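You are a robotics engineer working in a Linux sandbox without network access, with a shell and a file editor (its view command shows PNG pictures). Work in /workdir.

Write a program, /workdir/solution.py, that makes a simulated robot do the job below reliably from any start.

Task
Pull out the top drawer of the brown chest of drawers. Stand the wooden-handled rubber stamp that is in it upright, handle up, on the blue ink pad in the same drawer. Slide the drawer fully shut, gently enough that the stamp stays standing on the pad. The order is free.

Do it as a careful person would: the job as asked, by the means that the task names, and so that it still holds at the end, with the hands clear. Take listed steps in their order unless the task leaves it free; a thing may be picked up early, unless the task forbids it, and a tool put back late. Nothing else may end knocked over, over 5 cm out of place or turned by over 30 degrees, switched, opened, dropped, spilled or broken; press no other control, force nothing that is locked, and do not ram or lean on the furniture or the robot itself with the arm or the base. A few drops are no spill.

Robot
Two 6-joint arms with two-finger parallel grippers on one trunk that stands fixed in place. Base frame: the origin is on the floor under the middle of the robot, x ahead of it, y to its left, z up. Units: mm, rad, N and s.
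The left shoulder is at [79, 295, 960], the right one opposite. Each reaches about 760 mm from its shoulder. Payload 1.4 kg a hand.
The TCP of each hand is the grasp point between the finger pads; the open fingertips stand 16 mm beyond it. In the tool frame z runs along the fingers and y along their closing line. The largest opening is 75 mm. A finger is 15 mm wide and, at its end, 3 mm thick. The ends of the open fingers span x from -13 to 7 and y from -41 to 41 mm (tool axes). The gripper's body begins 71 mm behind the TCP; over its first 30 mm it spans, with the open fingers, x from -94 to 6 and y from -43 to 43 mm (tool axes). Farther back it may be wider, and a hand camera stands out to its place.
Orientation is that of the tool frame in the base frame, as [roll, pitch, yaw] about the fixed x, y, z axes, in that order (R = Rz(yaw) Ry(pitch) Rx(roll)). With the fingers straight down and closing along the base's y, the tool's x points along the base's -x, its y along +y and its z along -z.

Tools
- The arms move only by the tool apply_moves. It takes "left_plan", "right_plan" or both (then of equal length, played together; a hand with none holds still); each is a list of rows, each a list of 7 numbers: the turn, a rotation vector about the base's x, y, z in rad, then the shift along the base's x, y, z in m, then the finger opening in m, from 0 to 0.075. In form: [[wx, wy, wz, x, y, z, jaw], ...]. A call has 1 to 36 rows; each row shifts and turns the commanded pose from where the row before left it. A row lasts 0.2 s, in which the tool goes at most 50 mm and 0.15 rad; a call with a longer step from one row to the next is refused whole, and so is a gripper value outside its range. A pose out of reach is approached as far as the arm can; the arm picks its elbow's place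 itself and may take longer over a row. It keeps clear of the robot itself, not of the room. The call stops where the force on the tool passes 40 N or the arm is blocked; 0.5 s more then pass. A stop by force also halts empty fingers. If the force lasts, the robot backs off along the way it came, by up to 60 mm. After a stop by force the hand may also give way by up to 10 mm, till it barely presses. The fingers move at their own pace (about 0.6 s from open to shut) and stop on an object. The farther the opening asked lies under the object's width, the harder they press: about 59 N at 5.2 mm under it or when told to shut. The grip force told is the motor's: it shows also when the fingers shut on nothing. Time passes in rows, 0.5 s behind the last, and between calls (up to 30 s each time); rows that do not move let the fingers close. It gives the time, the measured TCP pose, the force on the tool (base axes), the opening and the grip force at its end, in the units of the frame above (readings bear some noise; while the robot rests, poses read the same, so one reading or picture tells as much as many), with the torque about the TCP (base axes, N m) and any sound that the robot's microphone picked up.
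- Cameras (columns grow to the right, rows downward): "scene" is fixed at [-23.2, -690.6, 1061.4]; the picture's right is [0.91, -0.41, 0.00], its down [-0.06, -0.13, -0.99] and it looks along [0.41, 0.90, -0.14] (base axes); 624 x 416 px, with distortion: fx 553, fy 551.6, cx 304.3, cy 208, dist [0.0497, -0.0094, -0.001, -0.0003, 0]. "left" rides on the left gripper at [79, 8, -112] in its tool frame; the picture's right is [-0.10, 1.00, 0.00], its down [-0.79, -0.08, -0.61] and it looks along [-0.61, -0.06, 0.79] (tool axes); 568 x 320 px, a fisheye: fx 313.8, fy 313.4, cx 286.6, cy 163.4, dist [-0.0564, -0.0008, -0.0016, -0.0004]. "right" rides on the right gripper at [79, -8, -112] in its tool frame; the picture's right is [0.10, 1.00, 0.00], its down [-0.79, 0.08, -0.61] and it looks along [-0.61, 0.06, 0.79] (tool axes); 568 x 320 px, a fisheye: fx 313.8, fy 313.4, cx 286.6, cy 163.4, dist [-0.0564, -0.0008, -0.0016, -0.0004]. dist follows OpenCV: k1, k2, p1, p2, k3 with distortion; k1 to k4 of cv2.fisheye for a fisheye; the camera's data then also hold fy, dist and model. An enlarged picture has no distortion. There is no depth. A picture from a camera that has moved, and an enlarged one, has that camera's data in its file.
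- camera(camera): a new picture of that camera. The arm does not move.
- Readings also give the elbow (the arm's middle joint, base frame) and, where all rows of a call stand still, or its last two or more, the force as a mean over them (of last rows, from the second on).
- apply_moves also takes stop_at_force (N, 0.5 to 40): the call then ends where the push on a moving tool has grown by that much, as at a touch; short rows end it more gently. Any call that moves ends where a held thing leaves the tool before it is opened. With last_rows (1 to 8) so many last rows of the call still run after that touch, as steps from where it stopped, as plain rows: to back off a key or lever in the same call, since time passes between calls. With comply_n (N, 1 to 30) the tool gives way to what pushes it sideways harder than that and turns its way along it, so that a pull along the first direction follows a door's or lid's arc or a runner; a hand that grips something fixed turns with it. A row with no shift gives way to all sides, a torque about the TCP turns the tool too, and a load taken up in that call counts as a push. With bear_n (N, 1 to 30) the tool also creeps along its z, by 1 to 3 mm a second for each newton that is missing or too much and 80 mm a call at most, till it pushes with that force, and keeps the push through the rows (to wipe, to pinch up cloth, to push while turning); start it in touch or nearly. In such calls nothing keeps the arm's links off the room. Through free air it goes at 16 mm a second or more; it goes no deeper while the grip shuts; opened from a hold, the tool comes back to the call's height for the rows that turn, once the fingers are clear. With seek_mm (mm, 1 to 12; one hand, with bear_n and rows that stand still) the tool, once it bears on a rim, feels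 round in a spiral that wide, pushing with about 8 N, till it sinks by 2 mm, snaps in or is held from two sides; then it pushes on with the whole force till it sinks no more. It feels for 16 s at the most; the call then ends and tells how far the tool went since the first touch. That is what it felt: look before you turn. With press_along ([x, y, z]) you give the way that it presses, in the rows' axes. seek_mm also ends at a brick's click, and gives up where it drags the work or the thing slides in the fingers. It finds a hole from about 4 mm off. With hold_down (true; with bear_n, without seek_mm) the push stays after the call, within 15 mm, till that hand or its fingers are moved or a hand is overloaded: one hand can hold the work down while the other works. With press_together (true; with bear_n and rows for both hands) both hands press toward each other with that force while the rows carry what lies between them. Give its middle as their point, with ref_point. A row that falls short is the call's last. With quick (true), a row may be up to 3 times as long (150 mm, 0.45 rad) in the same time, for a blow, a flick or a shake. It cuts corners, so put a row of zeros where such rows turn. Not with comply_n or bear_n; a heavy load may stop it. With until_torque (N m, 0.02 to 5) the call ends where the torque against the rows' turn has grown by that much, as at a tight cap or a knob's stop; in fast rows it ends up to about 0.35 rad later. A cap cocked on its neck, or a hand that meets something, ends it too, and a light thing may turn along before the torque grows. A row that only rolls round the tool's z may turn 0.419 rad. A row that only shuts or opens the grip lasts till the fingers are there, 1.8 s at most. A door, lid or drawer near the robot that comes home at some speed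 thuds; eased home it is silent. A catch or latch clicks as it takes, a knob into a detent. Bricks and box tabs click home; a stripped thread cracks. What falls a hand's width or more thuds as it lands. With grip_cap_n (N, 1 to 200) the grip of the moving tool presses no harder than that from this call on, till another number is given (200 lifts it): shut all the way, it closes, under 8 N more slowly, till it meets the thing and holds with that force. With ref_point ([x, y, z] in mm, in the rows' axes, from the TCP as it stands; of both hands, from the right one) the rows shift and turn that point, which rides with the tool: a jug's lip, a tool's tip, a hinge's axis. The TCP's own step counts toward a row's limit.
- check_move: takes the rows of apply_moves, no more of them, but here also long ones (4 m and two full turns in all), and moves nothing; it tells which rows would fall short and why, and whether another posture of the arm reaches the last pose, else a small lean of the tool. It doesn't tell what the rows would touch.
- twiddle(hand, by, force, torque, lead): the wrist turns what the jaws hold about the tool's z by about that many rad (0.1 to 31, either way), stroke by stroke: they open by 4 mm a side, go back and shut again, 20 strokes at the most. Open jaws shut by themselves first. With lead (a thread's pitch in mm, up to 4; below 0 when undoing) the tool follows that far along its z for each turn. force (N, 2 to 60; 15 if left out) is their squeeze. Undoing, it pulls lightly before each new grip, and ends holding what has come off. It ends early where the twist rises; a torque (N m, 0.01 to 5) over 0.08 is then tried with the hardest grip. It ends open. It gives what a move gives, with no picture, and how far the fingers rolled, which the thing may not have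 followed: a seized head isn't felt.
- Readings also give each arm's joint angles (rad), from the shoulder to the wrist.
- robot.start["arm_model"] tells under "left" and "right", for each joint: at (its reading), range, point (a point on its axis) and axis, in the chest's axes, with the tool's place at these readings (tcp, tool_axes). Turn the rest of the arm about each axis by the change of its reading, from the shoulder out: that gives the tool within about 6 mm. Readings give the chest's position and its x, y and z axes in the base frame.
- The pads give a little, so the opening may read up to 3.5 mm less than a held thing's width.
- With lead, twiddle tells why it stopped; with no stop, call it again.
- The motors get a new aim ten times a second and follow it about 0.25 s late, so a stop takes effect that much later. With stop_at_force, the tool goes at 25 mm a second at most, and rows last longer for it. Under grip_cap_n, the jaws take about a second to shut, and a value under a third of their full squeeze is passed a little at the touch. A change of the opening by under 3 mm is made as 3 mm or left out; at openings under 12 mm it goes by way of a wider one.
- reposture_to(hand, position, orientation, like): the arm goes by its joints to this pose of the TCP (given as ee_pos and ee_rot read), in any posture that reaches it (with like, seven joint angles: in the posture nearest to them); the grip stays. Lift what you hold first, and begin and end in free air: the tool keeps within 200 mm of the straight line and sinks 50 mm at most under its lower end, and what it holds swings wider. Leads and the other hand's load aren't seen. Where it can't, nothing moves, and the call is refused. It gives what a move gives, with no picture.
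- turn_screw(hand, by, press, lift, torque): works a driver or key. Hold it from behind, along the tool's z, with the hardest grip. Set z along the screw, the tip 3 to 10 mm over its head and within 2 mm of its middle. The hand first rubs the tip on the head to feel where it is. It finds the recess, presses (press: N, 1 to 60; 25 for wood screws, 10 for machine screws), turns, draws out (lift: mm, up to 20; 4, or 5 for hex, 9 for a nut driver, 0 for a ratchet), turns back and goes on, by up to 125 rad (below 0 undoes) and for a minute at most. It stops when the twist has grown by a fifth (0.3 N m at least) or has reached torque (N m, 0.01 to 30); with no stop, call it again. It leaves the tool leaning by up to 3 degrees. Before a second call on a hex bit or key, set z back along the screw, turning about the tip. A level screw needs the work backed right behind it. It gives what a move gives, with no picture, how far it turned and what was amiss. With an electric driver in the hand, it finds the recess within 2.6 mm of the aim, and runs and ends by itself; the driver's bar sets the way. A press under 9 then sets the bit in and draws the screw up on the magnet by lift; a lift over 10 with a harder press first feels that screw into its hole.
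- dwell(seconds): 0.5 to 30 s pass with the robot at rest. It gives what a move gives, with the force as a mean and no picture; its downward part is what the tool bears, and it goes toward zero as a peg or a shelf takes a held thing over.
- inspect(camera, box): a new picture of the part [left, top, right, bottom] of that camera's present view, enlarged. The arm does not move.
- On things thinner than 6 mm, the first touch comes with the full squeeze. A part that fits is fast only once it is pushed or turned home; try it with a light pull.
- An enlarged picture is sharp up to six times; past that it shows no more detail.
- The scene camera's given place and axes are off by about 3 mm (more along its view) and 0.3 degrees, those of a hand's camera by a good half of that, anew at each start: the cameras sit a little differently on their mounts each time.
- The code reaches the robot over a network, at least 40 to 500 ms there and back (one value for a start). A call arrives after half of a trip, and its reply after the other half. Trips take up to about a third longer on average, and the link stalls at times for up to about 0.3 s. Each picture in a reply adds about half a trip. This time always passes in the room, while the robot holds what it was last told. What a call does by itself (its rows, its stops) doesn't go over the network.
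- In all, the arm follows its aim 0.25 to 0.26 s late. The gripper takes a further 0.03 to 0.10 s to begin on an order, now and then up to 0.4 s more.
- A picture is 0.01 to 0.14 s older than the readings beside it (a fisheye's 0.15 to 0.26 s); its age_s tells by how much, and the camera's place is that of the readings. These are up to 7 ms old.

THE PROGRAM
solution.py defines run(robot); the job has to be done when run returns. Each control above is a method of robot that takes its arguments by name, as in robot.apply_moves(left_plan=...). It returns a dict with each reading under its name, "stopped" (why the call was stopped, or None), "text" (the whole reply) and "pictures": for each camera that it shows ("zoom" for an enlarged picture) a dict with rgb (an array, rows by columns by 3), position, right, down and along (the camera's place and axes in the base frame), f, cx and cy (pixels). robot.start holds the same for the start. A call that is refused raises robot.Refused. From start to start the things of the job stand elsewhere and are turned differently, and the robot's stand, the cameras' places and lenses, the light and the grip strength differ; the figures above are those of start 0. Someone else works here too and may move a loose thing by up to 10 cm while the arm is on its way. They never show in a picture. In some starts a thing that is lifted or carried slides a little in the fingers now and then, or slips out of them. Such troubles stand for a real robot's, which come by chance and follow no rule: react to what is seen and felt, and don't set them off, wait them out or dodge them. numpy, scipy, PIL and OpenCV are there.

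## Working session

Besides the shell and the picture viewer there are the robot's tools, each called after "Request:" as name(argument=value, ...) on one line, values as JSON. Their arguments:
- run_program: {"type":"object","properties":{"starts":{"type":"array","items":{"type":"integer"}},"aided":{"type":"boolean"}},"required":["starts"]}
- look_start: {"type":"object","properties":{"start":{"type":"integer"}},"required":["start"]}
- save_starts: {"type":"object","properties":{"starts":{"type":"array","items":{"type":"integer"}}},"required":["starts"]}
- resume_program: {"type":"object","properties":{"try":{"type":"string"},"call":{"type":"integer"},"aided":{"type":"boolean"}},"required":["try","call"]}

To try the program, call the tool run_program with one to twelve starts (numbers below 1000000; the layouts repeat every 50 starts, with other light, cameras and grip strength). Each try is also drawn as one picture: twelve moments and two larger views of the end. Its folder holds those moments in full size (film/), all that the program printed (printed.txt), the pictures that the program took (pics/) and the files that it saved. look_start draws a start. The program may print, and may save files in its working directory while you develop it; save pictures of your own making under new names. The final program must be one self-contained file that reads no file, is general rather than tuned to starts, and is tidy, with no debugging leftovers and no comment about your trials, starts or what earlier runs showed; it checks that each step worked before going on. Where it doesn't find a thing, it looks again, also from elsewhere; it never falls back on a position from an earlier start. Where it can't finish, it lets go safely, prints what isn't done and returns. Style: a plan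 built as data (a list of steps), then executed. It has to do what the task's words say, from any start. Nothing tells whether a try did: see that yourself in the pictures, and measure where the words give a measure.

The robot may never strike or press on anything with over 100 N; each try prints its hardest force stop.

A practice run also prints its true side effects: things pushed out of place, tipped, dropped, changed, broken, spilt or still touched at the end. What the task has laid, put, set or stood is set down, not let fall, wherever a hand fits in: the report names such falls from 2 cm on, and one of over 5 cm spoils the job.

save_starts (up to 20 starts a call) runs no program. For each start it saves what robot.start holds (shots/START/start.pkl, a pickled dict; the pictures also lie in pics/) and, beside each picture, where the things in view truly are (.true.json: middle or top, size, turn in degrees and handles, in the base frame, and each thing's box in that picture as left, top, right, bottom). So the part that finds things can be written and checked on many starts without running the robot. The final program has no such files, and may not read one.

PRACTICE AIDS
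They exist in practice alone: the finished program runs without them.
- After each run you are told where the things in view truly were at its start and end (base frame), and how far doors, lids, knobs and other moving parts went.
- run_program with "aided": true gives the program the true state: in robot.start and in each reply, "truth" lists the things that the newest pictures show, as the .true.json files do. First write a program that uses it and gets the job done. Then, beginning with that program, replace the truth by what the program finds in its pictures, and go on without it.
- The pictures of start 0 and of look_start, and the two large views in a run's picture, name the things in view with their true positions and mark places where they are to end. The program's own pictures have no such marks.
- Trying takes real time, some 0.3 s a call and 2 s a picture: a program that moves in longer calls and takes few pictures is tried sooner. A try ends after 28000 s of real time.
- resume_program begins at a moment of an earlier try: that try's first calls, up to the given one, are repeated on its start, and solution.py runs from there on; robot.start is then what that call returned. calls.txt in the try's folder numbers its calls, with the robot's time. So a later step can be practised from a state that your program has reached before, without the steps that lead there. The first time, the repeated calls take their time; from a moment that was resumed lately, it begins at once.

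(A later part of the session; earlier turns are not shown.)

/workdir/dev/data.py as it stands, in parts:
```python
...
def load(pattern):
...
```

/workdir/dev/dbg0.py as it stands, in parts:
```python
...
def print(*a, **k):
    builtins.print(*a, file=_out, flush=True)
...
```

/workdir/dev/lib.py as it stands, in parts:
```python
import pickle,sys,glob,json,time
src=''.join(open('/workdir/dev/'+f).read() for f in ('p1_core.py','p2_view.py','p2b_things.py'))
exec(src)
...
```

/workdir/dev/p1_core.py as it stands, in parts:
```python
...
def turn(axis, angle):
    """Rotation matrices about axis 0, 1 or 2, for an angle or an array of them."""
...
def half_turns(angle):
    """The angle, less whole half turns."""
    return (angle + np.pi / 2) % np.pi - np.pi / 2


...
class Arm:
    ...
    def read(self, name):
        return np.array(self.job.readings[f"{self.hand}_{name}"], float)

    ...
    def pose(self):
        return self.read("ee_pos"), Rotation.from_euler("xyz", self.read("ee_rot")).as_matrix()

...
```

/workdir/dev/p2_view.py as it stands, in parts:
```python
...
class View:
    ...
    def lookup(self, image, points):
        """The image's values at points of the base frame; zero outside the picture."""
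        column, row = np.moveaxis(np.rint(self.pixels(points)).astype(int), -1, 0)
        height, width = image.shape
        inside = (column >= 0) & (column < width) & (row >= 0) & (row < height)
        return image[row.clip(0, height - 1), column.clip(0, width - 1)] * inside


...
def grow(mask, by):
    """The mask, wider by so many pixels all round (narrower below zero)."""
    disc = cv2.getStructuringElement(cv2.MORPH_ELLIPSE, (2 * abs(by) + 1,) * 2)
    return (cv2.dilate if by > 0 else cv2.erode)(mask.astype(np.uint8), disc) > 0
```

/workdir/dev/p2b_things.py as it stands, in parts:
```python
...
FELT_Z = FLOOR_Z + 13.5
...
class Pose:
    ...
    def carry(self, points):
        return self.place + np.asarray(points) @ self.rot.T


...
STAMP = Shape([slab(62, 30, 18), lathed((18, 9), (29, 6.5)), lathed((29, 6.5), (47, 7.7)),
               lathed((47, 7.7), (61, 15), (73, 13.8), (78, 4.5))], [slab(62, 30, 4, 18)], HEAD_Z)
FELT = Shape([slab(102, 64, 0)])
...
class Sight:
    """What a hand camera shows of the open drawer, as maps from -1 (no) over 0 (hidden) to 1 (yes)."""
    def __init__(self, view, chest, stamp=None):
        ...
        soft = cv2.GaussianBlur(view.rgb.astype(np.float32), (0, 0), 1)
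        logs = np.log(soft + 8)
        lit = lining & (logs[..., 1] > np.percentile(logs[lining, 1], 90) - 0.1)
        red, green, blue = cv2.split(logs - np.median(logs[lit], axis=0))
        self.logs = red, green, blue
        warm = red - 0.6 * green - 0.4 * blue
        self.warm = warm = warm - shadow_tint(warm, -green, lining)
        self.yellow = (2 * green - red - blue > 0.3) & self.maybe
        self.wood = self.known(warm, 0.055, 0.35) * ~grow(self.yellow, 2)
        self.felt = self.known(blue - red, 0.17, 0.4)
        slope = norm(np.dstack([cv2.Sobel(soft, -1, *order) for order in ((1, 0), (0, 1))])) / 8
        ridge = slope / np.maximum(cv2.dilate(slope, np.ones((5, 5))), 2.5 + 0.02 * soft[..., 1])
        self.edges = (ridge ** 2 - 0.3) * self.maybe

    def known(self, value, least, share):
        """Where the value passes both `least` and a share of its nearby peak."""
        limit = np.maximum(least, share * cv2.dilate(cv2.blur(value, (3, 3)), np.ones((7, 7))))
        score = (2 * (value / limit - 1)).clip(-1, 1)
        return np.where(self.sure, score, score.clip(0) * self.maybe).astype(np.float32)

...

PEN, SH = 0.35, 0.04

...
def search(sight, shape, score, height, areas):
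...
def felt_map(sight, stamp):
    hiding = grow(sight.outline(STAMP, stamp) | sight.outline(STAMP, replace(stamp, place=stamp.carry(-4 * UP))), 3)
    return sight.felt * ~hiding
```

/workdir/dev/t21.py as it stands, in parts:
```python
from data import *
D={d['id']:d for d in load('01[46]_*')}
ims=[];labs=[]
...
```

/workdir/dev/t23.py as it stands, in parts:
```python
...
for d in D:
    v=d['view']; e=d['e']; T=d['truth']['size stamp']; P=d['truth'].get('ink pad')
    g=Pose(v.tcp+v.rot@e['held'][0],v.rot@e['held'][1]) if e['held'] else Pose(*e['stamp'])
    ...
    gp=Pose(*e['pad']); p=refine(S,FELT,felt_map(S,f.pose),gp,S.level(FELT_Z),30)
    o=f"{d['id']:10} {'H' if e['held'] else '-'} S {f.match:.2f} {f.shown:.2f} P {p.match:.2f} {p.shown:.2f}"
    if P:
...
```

View /workdir/pics/m.png

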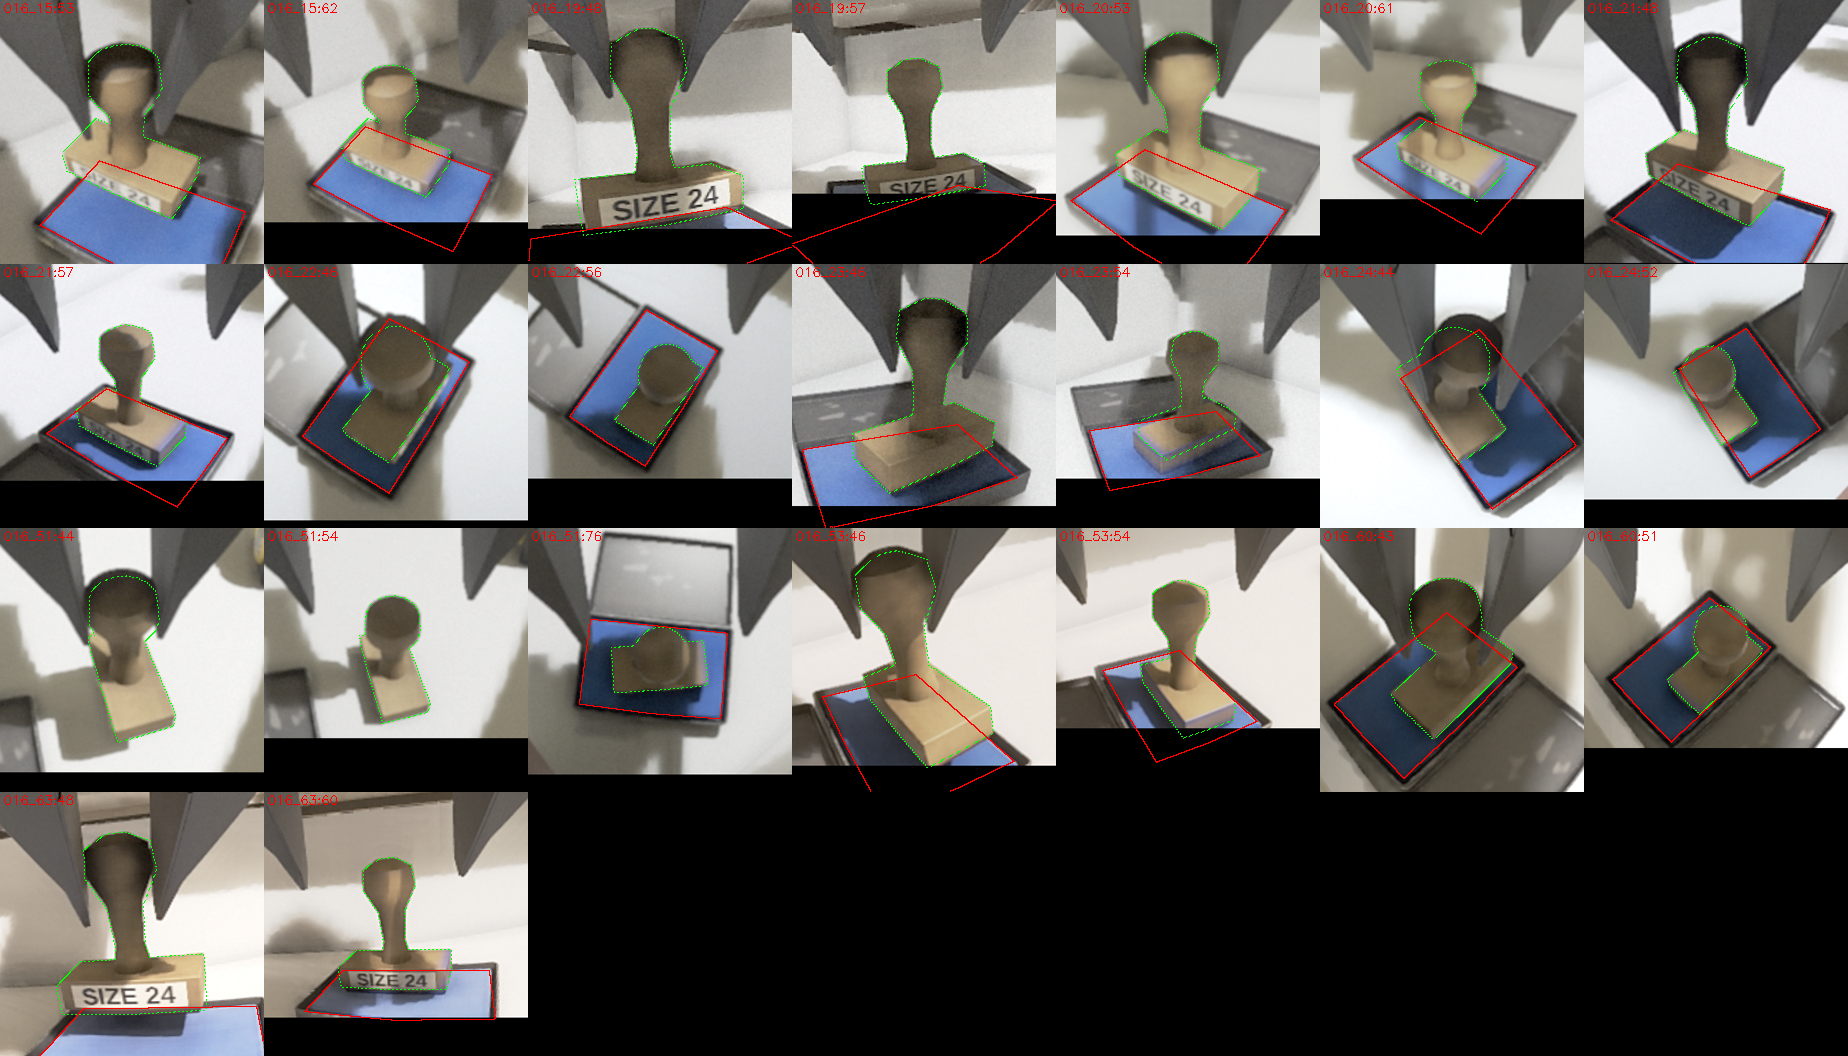

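```bash
cd /workdir/dev && python - <<'E'
s=open('p2b_things.py').read()
s=s.replace("""        self.wood = self.known(warm, 0.055, 0.35) * ~grow(self.yellow, 2)
        self.felt = self.known(blue - red, 0.17, 0.4)
""","""        self.felt = self.known(blue - red, 0.17, 0.4)
        self.wood = self.known(warm, 0.055, 0.35) * ~grow(self.yellow, 2)
        self.wood[(self.wood < 0) & (self.felt < 0) & (green < DARK)] = 0
""").replace("PEN, SH = 0.35, 0.04","PEN, SH, DARK = 0.35, 0.04, -1.5")
open('p2b_things.py','w').write(s)
E
python t23.py | awk '{print}' | cut -c1-110 | grep -E "_(15|22|24|51|23):" ; cat > t24.py <<'E'
from t20 import *
D=[d for d in load('01[46]_*') if 'survey' in d['tag'] or d['tag'].startswith('look/run') and d['jaw']>70]
for d in D:
    v=d['view']; T=d['truth'].get('size stamp'); P=d['truth'].get('ink pad'); t=time.time()
    S=Sight(v,d['chest'])
    f=search(S,STAMP,S.wood,835,(250,9000)); p=search(S,FELT,felt_map(S,f.pose) if f and f.match>.6 else S.felt,FELT_Z,(400,12000))
    o=f"{d['id']:10} {'C' if 'closely' in d['tag'] else ' '}"
    def vis(c): return 'v' if v.lookup(S.sure,np.array(c)) else '-'
    o+=f" S{vis(T['centre']) if T else ' '} "+(f"{f.match:.2f} {f.shown:.2f} "+(f"{np.rint(f.pose.carry([0,0,-27])-T['centre'])} {np.degrees(half_turns(f.pose.yaw-np.radians(T['yaw']))):.0f}" if T else 'FALSE') if f else 'none'); o=o.ljust(52)
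    if P: c=np.r_[P['centre'][:2],FELT_Z]+turn(2,np.radians(P['yaw']))@[0,-36,0]
    o+=f" P{vis(c) if P else ' '} "+(f"{p.match:.2f} {p.shown:.2f} "+(f"{np.rint(p.pose.place-c)} {np.degrees(half_turns(p.pose.yaw-np.radians(P['yaw']))):.0f}" if P else 'FALSE') if p else 'none')
    print(o.replace('. ',' ').replace('.]',']'))
E
python t24.py
```

```text
016_15:53  H S 0.94 0.90 P 0.98 0.68 err [-1.03 -3.31  3.8 ] yaw -2 tilt 6.1 / 7  head [-6.97  0.31 -5.3 ]
016_15:55  H S 0.96 0.89 P 0.98 0.67 err [-0.48 -2.65  3.06] yaw -1 tilt 6.1 / 7  head [-7.14 -0.13 -5.1 ]
016_15:58  H S 0.90 0.88 P 0.92 0.63 err [-5.81 -0.72  0.25] yaw 2 tilt 6.7 / 6  head [-7.57  0.48 -5.18]
016_15:62  - S 0.89 1.00 P 0.97 0.50 err [-1.09 -3.84  5.73] yaw -2 tilt 1.8 / 0  head [-10.75  -0.8   48.15]
016_22:46  H S 0.91 0.80 P 0.93 0.32 err [ 0.61  1.22 -4.16] yaw 0 tilt 5.4 / 6  head [-2.17  0.22  4.55]
016_22:50  H S 0.88 0.77 P 0.95 0.30 err [-1.5  -1.01  2.58] yaw -1 tilt 6.3 / 6  head [ 1.31 -0.62 -1.69]
016_22:52  H S 0.93 0.80 P 0.90 0.33 err [ 0.25  1.75 -3.61] yaw 1 tilt 5.3 / 6  head [-2.27 -0.18  4.04]
016_22:56  - S 0.83 0.97 P 0.92 0.53 err [ 0.09 -1.69  1.78] yaw 0 tilt 1.9 / 0  head [ 2.12 -6.42 53.53]
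016_23:46  H S 0.95 0.94 P 0.92 0.42 err [-3.43 -6.42  7.  ] yaw -0 tilt 2.6 / 3  head [-5.88 -0.44 -0.16]
016_23:48  H S 0.88 0.92 P 0.91 0.42 err [-1.97 -4.43  4.85] yaw -0 tilt 3.4 / 2  head [-7.97 -0.26  2.06]
016_23:50  H S 0.87 0.91 P 0.92 0.43 err [-1.39 -1.36  1.24] yaw -0 tilt 1.6 / 1  head [-7.16 -0.49  0.71]
016_23:54  - S 0.89 0.96 P 0.87 0.51 err [7.67 9.69 0.95] yaw -7 tilt 3.3 / 0  head [-22.47  -2.83  72.89]
016_24:44  H S 0.86 0.67 P 0.91 0.42 err [ 0.67 -6.84  2.67] yaw 3 tilt 13.6 / 17  head [-4.26  0.29 -2.57]
016_24:46  H S 0.90 0.65 P 0.92 0.38 err [-1.17 -3.59 -0.26] yaw 0 tilt 10.4 / 17  head [-8.18  2.17 -1.18]
016_24:48  H S 0.85 0.69 P 0.89 0.40 err [-1.68 -5.58 -0.67] yaw 4 tilt 9.7 / 17  head [-3.73  0.51 -1.23]
016_24:52  - S 0.86 0.99 P 0.94 0.62 err [-4.47 -2.79 -0.13] yaw -4 tilt 2.1 / 4  head [-15.18   9.17  60.84]
016_51:44  H S 0.96 0.88 P 0.95 0.42 err [-3.37  3.86 -1.06] yaw 0 tilt 2.4 / 3  head [-2.27 -0.13  2.36]
016_51:48  H S 0.96 0.88 P 0.97 0.51 err [-1.82  5.71  0.55] yaw 1 tilt 3.0 / 3  head [-2.69 -0.27  2.72]
016_51:50  H S 0.95 0.88 P 0.97 0.52 err [-1.45  5.31  0.95] yaw 1 tilt 2.2 / 3  head [-1.52  0.3   1.43]
016_51:54  - S 0.90 1.00 P 0.96 0.40 err [-2.2   2.04 -1.27] yaw 0 tilt 0.7 / 0  head [-2.09 -1.6  52.58]
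016_51:66  H S 0.92 0.69 P 0.89 0.45 err [-1.65  1.58 -4.42] yaw 3 tilt 1.8 / 1  head [-3.53  0.4  -1.16]
016_51:70  H S 0.94 0.67 P 0.93 0.41 err [0.92 0.38 1.86] yaw 0 tilt 1.8 / 0  head [-3.87  0.57 -0.87]
016_51:72  H S 0.89 0.67 P 0.93 0.41 err [0.72 0.13 1.87] yaw 0 tilt 2.1 / 0  head [-3.4   0.55 -0.86]
016_51:76  - S 0.86 0.97 P 0.92 0.51 err [-0.27  1.    1.33] yaw -1 tilt 0.9 / 0  head [-4.28  3.07 49.05]
014_0:46     Sv 0.84 1.00 [38  3 14] 5            Pv 0.92 1.00 [19 -6 -9] 7
014_0:49     Sv 0.92 0.93 [ 1  7 11] -4           Pv none
014_10:32    Sv 0.65 1.00 [-49  72 -19] 7         Pv 0.94 0.24 [-30  58  -1] -3
014_10:35    Sv 0.90 1.00 [ 5  2 10] 2            Pv 0.91 0.99 [2 1 3] 1
014_13:31    Sv 0.85 1.00 [ 1  5 15] 4            Pv 0.93 1.00 [ 7 -6  3] 1
014_13:34    Sv 0.85 1.00 [-11   3   1] 1         Pv 0.94 1.00 [ -4  26 -12] 0
014_14:43    Sv 0.82 1.00 [-32  22 -17] -4        Pv 0.88 1.00 [-22   2 -22] 2
014_14:46    Sv 0.81 1.00 [6 1 1] 14              Pv 0.71 1.00 [  1  24 -15] 5
014_2:45     Sv 0.82 1.00 [15 -7 12] 2            Pv none
014_2:48     Sv 0.56 1.00 [-17  33  15] -4        Pv 0.95 0.54 [-4 -3 -8] -0
014_3:35     Sv 0.84 1.00 [-14  -4  -2] 5         Pv 0.92 0.76 [-10  12 -13] 4
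014_3:38     Sv 0.76 1.00 [ 7 -0 12] 3            Pv 0.92 1.00 [15 -7  5] 0
014_6:31     Sv 0.95 1.00 [-11   8   1] 4         Pv 0.90 1.00 [-24   9  10] 2
014_6:34     Sv 0.81 0.91 [-4  6 22] 3            Pv 0.95 0.83 [ -0 -15   0] 2
014_7:42     Sv 0.90 0.98 [-2  0  9] -2           Pv 0.93 1.00 [4 1 7] -3
014_7:45     Sv 0.80 0.99 [ 3 13  7] -1           Pv 0.96 0.57 [10 -6 -3] -0
014_8:31     Sv 0.68 1.00 [-16  16  -4] -0        Pv 0.90 1.00 [-15   2  -5] -3
014_8:34     Sv 0.86 1.00 [-6 -1  7] 2            Pv 0.75 1.00 [-2 27 -7] 3
014_9:44     Sv 0.79 1.00 [19 -8  1] -4           Pv 0.55 1.00 [ 35  42 -20] -1
014_9:47     Sv 0.87 1.00 [-2  7 -2] -1           P- none
016_15:28    Sv 0.86 1.00 [ 14 -21   9] 1         P- 0.94 0.60 [ 11 -19  -3] 3
016_15:31    Sv 0.89 1.00 [-13 -26 -13] 6         Pv 0.65 0.61 [-20 -62 -14] 12
016_15:34  C S- none                                 Pv 0.95 1.00 [  0 -10  -2] 3
016_15:36  C Sv 0.95 1.00 [-1 -9  3] 1            P- none
016_17:30    Sv 0.88 0.93 [12  8 18] 3            Pv 0.92 1.00 [18 -0  3] 0
016_17:33    Sv 0.90 0.93 [-5  5 17] -1           Pv 0.92 1.00 [ 7 38  8] 0
016_17:36  C S- none                                 Pv 0.97 1.00 [10  3 -1] 2
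016_17:38  C Sv 0.96 0.91 [  7 -10  11] 1         Pv 0.93 1.00 [  2 -19   2] 2
016_19:28    Sv 0.87 1.00 [-3  3 -4] -2           Pv 0.93 1.00 [  1  -0 -13] -0
016_19:31    Sv 0.83 0.92 [-10 -22  -9] 5         Pv 0.58 1.00 [-37 -60 -13] 12
016_19:34  C S- none                                 Pv 0.96 1.00 [-0  1 -4] 0
016_19:37  C Sv 0.92 1.00 [0 5 1] 8               Pv 0.86 1.00 [-43  -4  12] 8
016_20:37    Sv 0.88 0.99 [-27   7  -1] -7        Pv 0.89 1.00 [-26  -1  -1] -3
016_20:39    Sv 0.84 0.99 [-28   5   3] -4        Pv 0.88 0.67 [-26  -3   1] -2
016_20:41  C Sv 0.86 1.00 [-15   2   1] -5        Pv 0.96 1.00 [-9  1 -3] -2
016_20:43  C Sv 0.91 1.00 [-3  6 -0] -4           P- none
016_21:26    Sv 0.88 1.00 [4 2 2] 0               Pv 0.86 1.00 [-3  2 10] -0
016_21:29    Sv 0.90 1.00 [4 2 9] -5              Pv 0.93 1.00 [24 28  7] -5
016_21:32  C S- none                                 Pv 0.95 1.00 [ 1 -6 -3] -0
016_21:34  C Sv 0.94 1.00 [-2 -8  2] -2           P- none
016_22:26    Sv 0.86 0.99 [15 -4 -0] 3            Pv 0.92 0.90 [15 -5 -5] 2
016_22:29    Sv 0.79 0.97 [-15 -16  -1] 2         Pv 0.77 1.00 [-12  20 -17] 2
016_22:32  C S- 1.00 0.23 [ 7 -0 -0] -17          Pv 0.95 0.98 [-2 -7 -3] 2
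016_22:34  C Sv 0.88 0.99 [-9 -9  0] -0           P- none
016_23:26    Sv 0.51 0.97 [-20   4   0] -2        Pv 0.91 1.00 [-15  -2   5] -2
016_23:29    Sv 0.88 0.99 [ 5 -6  0] 2            Pv 0.88 1.00 [ 4 -3 -9] 8
016_23:32  C S- none                                 Pv 0.95 1.00 [-3 -5 -5] -2
016_23:35  C Sv 0.94 1.00 [2 7 1] 1               P- 0.81 0.15 [ 2 18 -1] 2
016_24:29    Sv 0.86 0.99 [21 -7  9] -0           Pv 0.89 1.00 [30 -5 18] 1
016_24:31    Sv 0.87 0.99 [ 27 -13   0] -0        P- 0.74 0.20 [80 12 -1] 87
016_24:33  C Sv none                                 Pv 0.94 1.00 [ 6 27 -3] -1
016_24:35  C Sv 0.95 1.00 [-8 27 -2] -1           Pv 0.95 1.00 [-2 24  6] -2
016_51:27    S- 0.86 0.23 [-0 -0 -1] 43           Pv 0.90 1.00 [ 8 -5 -8] -1
016_51:30    Sv 0.85 0.99 [ -1 -19   1] -0        Pv 0.73 1.00 [ -2 -26   2] 3
016_51:33  C S- none                                 Pv 0.94 1.00 [ 5 -3 -4] -0
016_51:35  C Sv 0.94 0.82 [-4 -4 -2] -1           Pv 0.96 0.79 [-3 -9  2] -1
016_53:28    Sv 0.86 1.00 [11  1 -0] -0           Pv 0.91 0.98 [ 5  5 10] -1
016_53:31    Sv 0.87 1.00 [-11 -15  -1] 5         Pv 0.72 0.69 [ -8 -17  -3] 3
016_53:34  C Sv 0.94 1.00 [ 4 -8  3] -1           Pv 0.96 1.00 [ 8 -8 -0] -1
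016_53:36  C Sv 0.97 0.96 [  6 -11   4] -1        Pv 0.96 1.00 [ 9 -9  0] -0
016_60:26    Sv 0.61 0.95 [219 267  25] 9         Pv 0.96 0.93 [-40  23  -4] -5
016_60:29    Sv 0.89 1.00 [ 2 -6 13] 0            Pv 0.88 1.00 [ 5  8 -7] 4
016_60:31  C S- none                                 Pv 0.96 1.00 [ 1 15  3] 1
016_60:33  C Sv 0.92 1.00 [2 7 0] 1               P- none
016_63:27    Sv 0.93 1.00 [ 8 -6  7] 4            Pv 0.92 0.86 [ 11 -12  -6] 1
016_63:30    Sv 0.84 1.00 [-10  -4   1] 1         Pv 0.48 1.00 [  2  35 -14] 0
016_63:33  C S- 0.54 0.75 [ 29 -12   1] 67        Pv 0.98 1.00 [  3 -10  -1] 0
016_63:35  C Sv 0.95 1.00 [ -4 -13   6] 0         P- none
```

```bash
cd /workdir/dev && ls -la && wc -l p*.py && cat p1_core.py
```

```text
total 70272
drwxr-xr-x 2 agent agent     4096 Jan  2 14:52 .
drwxr-xr-x 7 agent agent     4096 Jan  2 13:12 ..
-rw-r--r-- 1 agent agent     4987 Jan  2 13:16 base.py
-rw-r--r-- 1 agent agent     1656 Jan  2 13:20 camlib.py
-rw-r--r-- 1 agent agent     1286 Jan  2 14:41 data.py
-rw-r--r-- 1 agent agent     1567 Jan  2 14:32 dbg0.py
-rw-r--r-- 1 agent agent     1034 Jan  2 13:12 e1.py
-rw-r--r-- 1 agent agent     2753 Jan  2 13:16 e2.py
-rw-r--r-- 1 agent agent     1644 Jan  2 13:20 e3.py
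-rw-r--r-- 1 agent agent     3928 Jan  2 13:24 e4.py
-rw-r--r-- 1 agent agent     2830 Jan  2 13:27 e5.py
-rw-r--r-- 1 agent agent     1218 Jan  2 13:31 e6.py
-rw-r--r-- 1 agent agent     1613 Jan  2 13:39 e7.py
-rw-r--r-- 1 agent agent     1779 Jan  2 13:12 kin.py
-rw-r--r-- 1 agent agent     1127 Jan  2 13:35 knob.py
-rw-r--r-- 1 agent agent 71658992 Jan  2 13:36 knobdata.pkl
-rw-r--r-- 1 agent agent      967 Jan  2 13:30 lay.py
-rw-r--r-- 1 agent agent     1851 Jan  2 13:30 layouts.json
-rw-r--r-- 1 agent agent      324 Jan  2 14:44 lib.py
-rw-r--r-- 1 agent agent      475 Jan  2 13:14 mont.py
-rw-r--r-- 1 agent agent    15767 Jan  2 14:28 old_p1.py
-rw-r--r-- 1 agent agent    11743 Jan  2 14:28 old_p3.py
-rw-r--r-- 1 agent agent    16313 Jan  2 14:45 p1_core.py
-rw-r--r-- 1 agent agent     4505 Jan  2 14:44 p2_view.py
-rw-r--r-- 1 agent agent     1303 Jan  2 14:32 p2b_stub.py
-rw-r--r-- 1 agent agent    11038 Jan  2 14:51 p2b_things.py
-rw-r--r-- 1 agent agent    18471 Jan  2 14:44 p3_job.py
-rw-r--r-- 1 agent agent      104 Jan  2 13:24 quiet.py
-rw-r--r-- 1 agent agent      864 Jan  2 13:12 t1.py
-rw-r--r-- 1 agent agent      897 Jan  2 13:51 t10.py
-rw-r--r-- 1 agent agent      465 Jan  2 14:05 t11.py
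-rw-r--r-- 1 agent agent     1667 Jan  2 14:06 t12.py
-rw-r--r-- 1 agent agent     1440 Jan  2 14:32 t13.py
-rw-r--r-- 1 agent agent      398 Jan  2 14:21 t14.py
-rw-r--r-- 1 agent agent      926 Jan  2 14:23 t15.py
-rw-r--r-- 1 agent agent      339 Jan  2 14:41 t16.py
-rw-r--r-- 1 agent agent     1906 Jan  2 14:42 t17.py
-rw-r--r-- 1 agent agent      483 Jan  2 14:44 t18.py
-rw-r--r-- 1 agent agent     1190 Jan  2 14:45 t19.py
-rw-r--r-- 1 agent agent      932 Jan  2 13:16 t2.py
-rw-r--r-- 1 agent agent     1319 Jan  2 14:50 t20.py
-rw-r--r-- 1 agent agent      486 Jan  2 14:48 t21.py
-rw-r--r-- 1 agent agent     1110 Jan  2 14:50 t22.py
-rw-r--r-- 1 agent agent     1509 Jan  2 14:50 t23.py
-rw-r--r-- 1 agent agent     1089 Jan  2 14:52 t24.py
-rw-r--r-- 1 agent agent     1431 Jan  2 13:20 t3.py
-rw-r--r-- 1 agent agent     1364 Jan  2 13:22 t4.py
-rw-r--r-- 1 agent agent      497 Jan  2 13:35 t5.py
-rw-r--r-- 1 agent agent     1160 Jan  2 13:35 t6.py
-rw-r--r-- 1 agent agent     2008 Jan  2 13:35 t7.py
-rw-r--r-- 1 agent agent     1136 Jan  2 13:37 t8.py
-rw-r--r-- 1 agent agent     1112 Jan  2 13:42 t9.py
-rw-r--r-- 1 agent agent      460 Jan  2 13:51 x1.py
-rw-r--r-- 1 agent agent     1651 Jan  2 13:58 x2.py
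-rw-r--r-- 1 agent agent     2905 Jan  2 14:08 x3.py
-rw-r--r-- 1 agent agent      736 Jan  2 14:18 x4.py
-rw-r--r-- 1 agent agent     1224 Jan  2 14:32 x5.py
  369 p1_core.py
   92 p2_view.py
   37 p2b_stub.py
  227 p2b_things.py
  373 p3_job.py
 1098 total
"""Open the top drawer, stand the rubber stamp on the ink pad in it and shut the drawer again.

Lengths are in mm and angles in rad. The chest's frame has its origin on the floor, midway under
the top knobs of the shut drawer, with u into the chest, v to the left and z up.
"""
from dataclasses import dataclass, replace
from itertools import combinations, product

import cv2
import numpy as np
from scipy.optimize import least_squares, minimize
from scipy.sparse.csgraph import shortest_path
from scipy.spatial.transform import Rotation


class Trouble(Exception):
    """A step did not do what it should."""


# ---------------------------------------------------------------- geometry

UP = np.array([0.0, 0.0, 1.0])


def turn(axis, angle):
    """Rotation matrices about axis 0, 1 or 2, for an angle or an array of them."""
    i, j = (axis + 1) % 3, (axis + 2) % 3
    rot = np.zeros(np.shape(angle) + (3, 3))
    rot[..., axis, axis] = 1
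    rot[..., i, i] = rot[..., j, j] = np.cos(angle)
    rot[..., j, i], rot[..., i, j] = np.sin(angle), -np.sin(angle)
    return rot


def attitudes(yaws, tilts, leans=(0,)):
    """Tool orientations for all these degrees of yaw, forward tilt and sideways lean."""
    yaw, tilt, lean = np.radians(list(product(yaws, tilts, leans))).T
    return turn(2, yaw) @ turn(1, np.pi - tilt) @ turn(0, lean)


def rotvec(rot):
    return Rotation.from_matrix(rot).as_rotvec()


def rotmat(vector):
    return Rotation.from_rotvec(vector).as_matrix()


def spins(rots):
    """The rotation vectors that lead from each orientation to the next."""
    return rotvec(rots[1:] @ np.swapaxes(rots[:-1], 1, 2))


def norm(vectors):
    return np.linalg.norm(vectors, axis=-1)


def unit(vectors):
    return vectors / norm(vectors)[..., None]


def half_turns(angle):
    """The angle, less whole half turns."""
    return (angle + np.pi / 2) % np.pi - np.pi / 2


def box_gaps(points, boxes):
    """Distance of each point to the nearest box (x0, x1, y0, y1, z0, z1); below zero inside."""
    gaps = np.full(points.shape[:-1], np.inf)
    for box in np.array(boxes, float).reshape(-1, 6):
        over = np.maximum(box[::2] - points, points - box[1::2])
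        gaps = np.minimum(gaps, norm(np.maximum(over, 0)) + np.minimum(over.max(-1), 0))
    return gaps


# ---------------------------------------------------------------- the robot's build

SHOULDERS = {"left": np.array([60.0, 300, 960]), "right": np.array([60.0, -300, 960])}
OFFSET, UPPER_ARM, FOREARM, FOREARM_BEND, WRIST_LINK = 20.0, 264.0, 252.26, 1.3306, 74.0
TCP_TO_WRIST = np.array([-44.0, 0, -166.3])
FLANGE = turn(1, np.pi / 2)
JOINT_LOW = np.array([-2.0, -1.53, 0.43, -1.53, -1.4, -2.05])
JOINT_HIGH = np.array([2.0, 2.05, 3.05, 1.53, 1.4, 2.05])
JOINT_STIFFNESS = np.array([80, 80, 80, 11, 10, 10]) * 1e3
JOINT_LAG = np.array([3.2, 9, 7, 5, 6.5, 4.5]) / 1e3
PARKED = np.array([0, -0.6, 1.9, 1.35, 0, 0])
STAND = [(-200, 166, -433, 433, 795, 860), (-200, 60, -120, 120, 0, 795),
         (-110, 0, -80, 30, 860, 1800), (0, 125, 240, 360, 860, 1010),
         (0, 125, -360, -240, 860, 1010)]
OPEN = 75.0

# Balls (x, y, z, radius) that cover the tool. A finger's y counts from its inner face.
FINGER_BALLS = np.array([(4, 2, 13, 3), (-6, 2, 13, 3), (3, 3, 0, 4), (-19, 3, 0, 4),
                         (1, 6, -20, 7), (-18, 6, -20, 7), (-36, 6, -20, 7),
                         (-2, 10, -42, 11), (-32, 10, -42, 11), (-64, 10, -42, 11),
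                         (-4, 12, -60, 14), (-32, 12, -60, 14), (-60, 12, -60, 14),
                         (-88, 12, -60, 14)], float)
HAND_BALLS = np.array([(x, y, -83, 24) for x in (-80, -45, -10) for y in (-25, 25)]
                      + [(-44, 0, z, 35) for z in (-115, -150, -180)]
                      + [(10, 0, -120, 15), (35, 0, -120, 15), (58, 0, -120, 15),
                         (85, 0, -120, 29)], float)
ARM_RADIUS = 42.0


def linkage(hand, q):
    """TCP, tool orientation and points along the links for joint angles q."""
    swing, lift, elbow, pitch, side, roll = np.moveaxis(q, -1, 0)
    plane = turn(2, swing)
    fore = lift + elbow - np.pi / 2
    wrist_frame = plane @ turn(1, fore + pitch)
    shoulder = SHOULDERS[hand] + OFFSET * plane[..., 0]
    middle = shoulder + UPPER_ARM * (plane @ turn(1, lift))[..., 2]
    end = middle + FOREARM * (plane @ turn(1, fore + FOREARM_BEND))[..., 2]
    wrist = end + WRIST_LINK * wrist_frame[..., 0]
    rot = wrist_frame @ turn(2, side) @ turn(0, roll) @ FLANGE
    links = [shoulder + (middle - shoulder) * t for t in (0.7, 1)]
    links += [middle + (end - middle) * t for t in (0.25, 0.5, 0.75, 1)]
    links += [end + 40 * wrist_frame[..., 2], wrist + 62 * wrist_frame[..., 2]]
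    return wrist - rot @ TCP_TO_WRIST, rot, np.stack(links, -2)


def joints_for(hand, tcp, rot):
    """Joint angles for tool poses; NaN where the arm is too short."""
    x, y, z = np.moveaxis(tcp + rot @ TCP_TO_WRIST - SHOULDERS[hand], -1, 0)
    swing = np.arctan2(y, x)
    local = turn(2, -swing) @ rot @ FLANGE.T
    pitch = (np.arctan2(-local[..., 2, 0], local[..., 0, 0]) + np.pi / 2) % (2 * np.pi) - np.pi / 2
    out, up = np.hypot(x, y) - OFFSET - WRIST_LINK * np.cos(pitch), z + WRIST_LINK * np.sin(pitch)
    cosine = (out ** 2 + up ** 2 - UPPER_ARM ** 2 - FOREARM ** 2) / (2 * UPPER_ARM * FOREARM)
    bend = np.arccos(np.where(abs(cosine) <= 1, cosine, np.nan))
    lift = np.arctan2(out, up) - np.arctan2(FOREARM * np.sin(bend), UPPER_ARM + FOREARM * cosine)
    elbow = bend + np.pi / 2 - FOREARM_BEND
    return np.stack([swing, lift, elbow, pitch - lift - elbow + np.pi / 2,
                     np.arcsin(np.clip(local[..., 1, 0], -1, 1)),
                     np.arctan2(-local[..., 1, 2], local[..., 1, 1])], -1)


def joint_room(q):
    """How far the nearest joint is from its limit."""
    return np.nan_to_num(np.minimum(q - JOINT_LOW, JOINT_HIGH - q).min(-1), nan=-1)


def arm_balls(hand, q, jaw):
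    """Centres and radii of balls that cover the arm and its tool."""
    tcp, rot, links = linkage(hand, q)
    finger = FINGER_BALLS + [0, jaw / 2, 0, 0]
    tool = np.vstack([finger, finger * [1, -1, 1, 1], HAND_BALLS])
    centres = tcp[..., None, :] + tool[:, :3] @ np.swapaxes(rot, -1, -2)
    return (np.concatenate([centres, links], -2),
            np.r_[tool[:, 3], [ARM_RADIUS] * links.shape[-2]])


def springiness(hand, q, direction):
    """How far the joints (rad) and the TCP (mm) yield per newton along a direction."""
    nudged = linkage(hand, q[..., None, :] + 1e-4 * np.eye(6))[0]
    levers = (nudged - linkage(hand, q)[0][..., None, :]) @ direction / 1e-4
    return levers / JOINT_STIFFNESS, (levers ** 2 / JOINT_STIFFNESS).sum(-1)


# ---------------------------------------------------------------- the chest's build

KNOB_V, KNOB_ROWS, KNOB_SIZE = 201.0, (831.0, 632.0, 419.0, 191.0), 34.0
FACE_U, INNER_U, INNER_V, FLOOR_Z, TRAVEL = 25.0, 58.0, 335.0, 769.0, 343.0
CARCASS = [(12, 560, -405, 405, 926, 950), (25, 560, -400, 400, 0, 740),
           (25, 560, 350, 400, 0, 930), (25, 560, -400, -350, 0, 930)]
SURROUNDINGS = [(35, 560, -405, 405, 950, 1040), (10, 560, -900, -465, 0, 1800)]
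DRAWER = [(25, 43, -378, 378, 740, 925), (43, 58, -350, 350, 740, 895),
          (43, 500, 335, 350, 740, 895), (43, 500, -350, -335, 740, 895),
          (43, 500, -350, 350, 740, FLOOR_Z), (485, 500, -350, 350, 740, 925)]
KNOBS = [(-8, 25, v - 17, v + 17, KNOB_ROWS[0] - 17, KNOB_ROWS[0] + 17) for v in (KNOB_V, -KNOB_V)]


@dataclass(frozen=True)
class Chest:
    """Where the chest stands and how far its top drawer is out."""
    x: float
    y: float
    yaw: float
    out: float = 0.0

    @property
    def axes(self):
        return turn(2, self.yaw)

    @property
    def inward(self):
        return self.axes[:, 0]

    def to_base(self, points):
        return np.asarray(points, float) @ self.axes.T + [self.x, self.y, 0]

    def from_base(self, points):
        return (points - np.array([self.x, self.y, 0])) @ self.axes

    def drawn_out(self, boxes):
        return [(u0 - self.out, u1 - self.out, *rest) for u0, u1, *rest in boxes]

    def obstacles(self):
        return CARCASS + SURROUNDINGS + self.drawn_out(DRAWER + KNOBS)

    def free_travel(self):
        """How far the drawer can come out and still keep off the robot's stand."""
        front = [(FACE_U, v, 830) for v in np.linspace(-378, 378, 64)]
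        front += [(-8, v + side, 830) for v in (KNOB_V, -KNOB_V) for side in (-17, 17)]
        outs = np.arange(0, TRAVEL - 8, 2.0)
        points = self.to_base(front) - outs[:, None, None] * self.inward
        return outs[np.minimum.accumulate(box_gaps(points, STAND).min(1)) > 14].max()


# ---------------------------------------------------------------- moving an arm

class Arm:
    """One arm. `goal` holds the angles that its soft joints should have, `aim` what they were told."""

    def __init__(self, job, hand):
        self.job, self.hand, self.jaw = job, hand, OPEN
        self.goal = self.aim = self.joints
        self.camera = HandView(job.readings["pictures"][hand], *self.pose, OPEN)

    def read(self, name):
        return np.array(self.job.readings[f"{self.hand}_{name}"], float)

    @property
    def pose(self):
        return self.read("ee_pos"), Rotation.from_euler("xyz", self.read("ee_rot")).as_matrix()

    @property
    def joints(self):
        return joints_for(self.hand, *self.pose)

    @property
    def other(self):
        return next(arm for arm in self.job.arms if arm is not self)

    def clearance(self, q, boxes=None, jaw=None):
        """The least gap to the robot's stand and to boxes in the chest's frame."""
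        centres, radii = arm_balls(self.hand, q, self.jaw if jaw is None else jaw)
        gaps = box_gaps(centres, STAND)
        if self.job.chest:
            boxes = self.job.obstacles() if boxes is None else boxes
            gaps = np.minimum(gaps, box_gaps(self.job.chest.from_base(centres), boxes))
        return (gaps - radii).min(-1)

    def gap_to(self, q, other_q):
        """The least gap to the other arm."""
        centres, radii = arm_balls(self.hand, q, OPEN)
        gaps = np.full(centres.shape[:-1], np.inf)
        for centre, radius in zip(*arm_balls(self.other.hand, other_q, OPEN)):
            if radius > 20 or radius < 4:
                gaps = np.minimum(gaps, norm(centres - centre) - radius)
        return (gaps - radii).min(-1)

    def ease(self, tcp, rot, boxes=None, jaw=OPEN):
        """Spare room at tool poses, in mm; joints near their limits count as little room."""
        q = joints_for(self.hand, tcp, rot)
        room = np.array(200 * (joint_room(q) - 0.03))
        ok = room > 0
        room[ok] = np.minimum(room[ok], np.minimum(self.clearance(q[ok], boxes, jaw),
                                                   self.gap_to(q[ok], PARKED) - 15))
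        return room

    def spaced(self, corners, step, spin=0.14):
        """Joint angles on straight lines through the corners, `step` mm and `spin` apart at most."""
        path = [corners[0]]
        for here, there in zip(corners, corners[1:]):
            tcps, rots, _ = linkage(self.hand, np.linspace(here, there, 21))
            pace = max(norm(np.diff(tcps, axis=0)).max() / step, norm(spins(rots)).max() / spin)
            path += list(np.linspace(here, there, int(20 * pace) + 2)[1:])

    def command(self, aims, step=48, pause=0):
        """Take the aim through these joint angles. Raises Trouble if the arm is stopped."""
        aims = np.clip(aims, JOINT_LOW - 0.02, JOINT_HIGH + 0.02)
        if np.isnan(aims).any():
            raise Trouble(f"the {self.hand} arm does not reach that far")
        tcps, rots, _ = linkage(self.hand, self.spaced([self.aim, *aims], step))
        steps = np.c_[spins(rots), np.diff(tcps, axis=0) / 1e3].tolist() + [[0.0] * 6] * pause
        rows = [row + [self.jaw / 1e3] for row in steps]
        self.aim = aims[-1]
        for first in range(0, len(rows), 36):
            reply = self.job.call("apply_moves", **{f"{self.hand}_plan": rows[first:first + 36]})
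            stop = reply["stopped"] or next((key for key in reply if "out of reach" in key), None)
            if stop:
                self.goal = self.aim = self.joints
                raise Trouble(f"the {self.hand} arm was stopped ({stop})")

    def trace(self, path):
        """Take the joints along a path, with the aim ahead of each by its friction."""
        sense, aims = np.clip((self.aim - self.joints) / JOINT_LAG, -1, 1), []
        for before, q in zip(path, path[1:]):
            sense = np.clip(sense + (q - before) / 0.002, -1, 1)
            aims.append(q + sense * JOINT_LAG)
        self.goal = path[-1]
        self.command(aims, pause=1)

    def route(self, target):
        """Joint waypoints around the obstacles, from a lazily checked random roadmap."""
        other_q = self.other.joints

        def room(q):
            return np.minimum(self.clearance(q), self.gap_to(q, other_q) - 15)

        start = self.joints
        need = min(18, room(start) - 2, room(target) - 2)
        rng = self.job.rng
        nodes = (start + (target - start) * rng.integers(0, 3, (600, 1)) / 2
                 + rng.normal(size=(600, 6)) * rng.uniform(0.05, 0.5, (600, 1)))
        nodes = nodes[joint_room(nodes) > 0.05]
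        nodes = np.vstack([start, target, PARKED, nodes[room(nodes) > max(need, 0) + 8][:120]])
        cost = norm((nodes[:, None] - nodes) * [2, 2, 2, 1, 1, 0.7]) + 0.2
        checked = set()
        for _ in range(1500):
            before = shortest_path(cost, indices=1, return_predecessors=True)[1]
            if before[0] < 0:
                break
            way = [0]
            while way[-1] != 1:
                way.append(before[way[-1]])
            for a, b in zip(way, way[1:]):
                if (a, b) not in checked:
                    if room(np.linspace(nodes[a], nodes[b], int(cost[a, b] * 25))).min() < need:
                        cost[a, b] = cost[b, a] = 0
                        break
                    checked.add((a, b))
            else:
                return [nodes[i] for i in way for _ in range(1 if i < 2 else 2)]
        raise Trouble(f"the {self.hand} arm has no clear way")

    def park(self):
        if abs(self.joints - PARKED).max() > 0.15:
            self.trace(self.spaced(self.route(PARKED), 32, 0.11))

    def travel(self, tcp, rot):
        """Go to a pose by any clear way, with the other arm parked."""
        self.other.park()
        self.trace(self.spaced(self.route(joints_for(self.hand, tcp, rot)), 32, 0.11))

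    def glide(self, tcps, rot=None, step=12):
        """Go straight through one or more points, turning evenly to `rot` on the way."""
        start, start_rot = self.pose
        tcps = np.vstack([start, tcps])
        spin = rotvec((linkage(self.hand, self.goal)[1] if rot is None else rot) @ start_rot.T)
        along = np.r_[0, np.cumsum(norm(np.diff(tcps, axis=0)) + 1e-6)]
        share = np.linspace(0, 1, int(max(along[-1] / step, norm(spin) / 0.08)) + 2)
        path = np.transpose([np.interp(share * along[-1], along, column) for column in tcps.T])
        self.trace(joints_for(self.hand, path, rotmat(share[:, None] * spin) @ start_rot))

    def settle(self, tolerance=2.0):
        """Lead the joints on until the tool rests at its goal."""
        for _ in range(3):
            miss, lead = self.goal - self.joints, self.aim - self.joints
            distance = norm(linkage(self.hand, self.goal)[0] - self.pose[0])
            if distance < tolerance:
                return
            if distance > 25 or abs(lead).max() > 0.12:
                raise Trouble(f"something holds the {self.hand} hand back")
            lead = np.sign(miss) * np.maximum(JOINT_LAG, np.sign(miss) * lead)
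            self.command([np.where(abs(miss) > 0.0015, self.goal + lead, self.aim)], pause=1)

    def relax(self):
        """Take the strain out of the joints, so that the tool stays put when it lets go."""
        self.command([self.joints], step=12)
        self.goal = self.joints

    def grip(self, jaw):
        """Move the fingers; gives the opening that they end at."""
        self.jaw = jaw
        self.command([self.aim], pause=1)
        return float(self.read("grip_width"))
```

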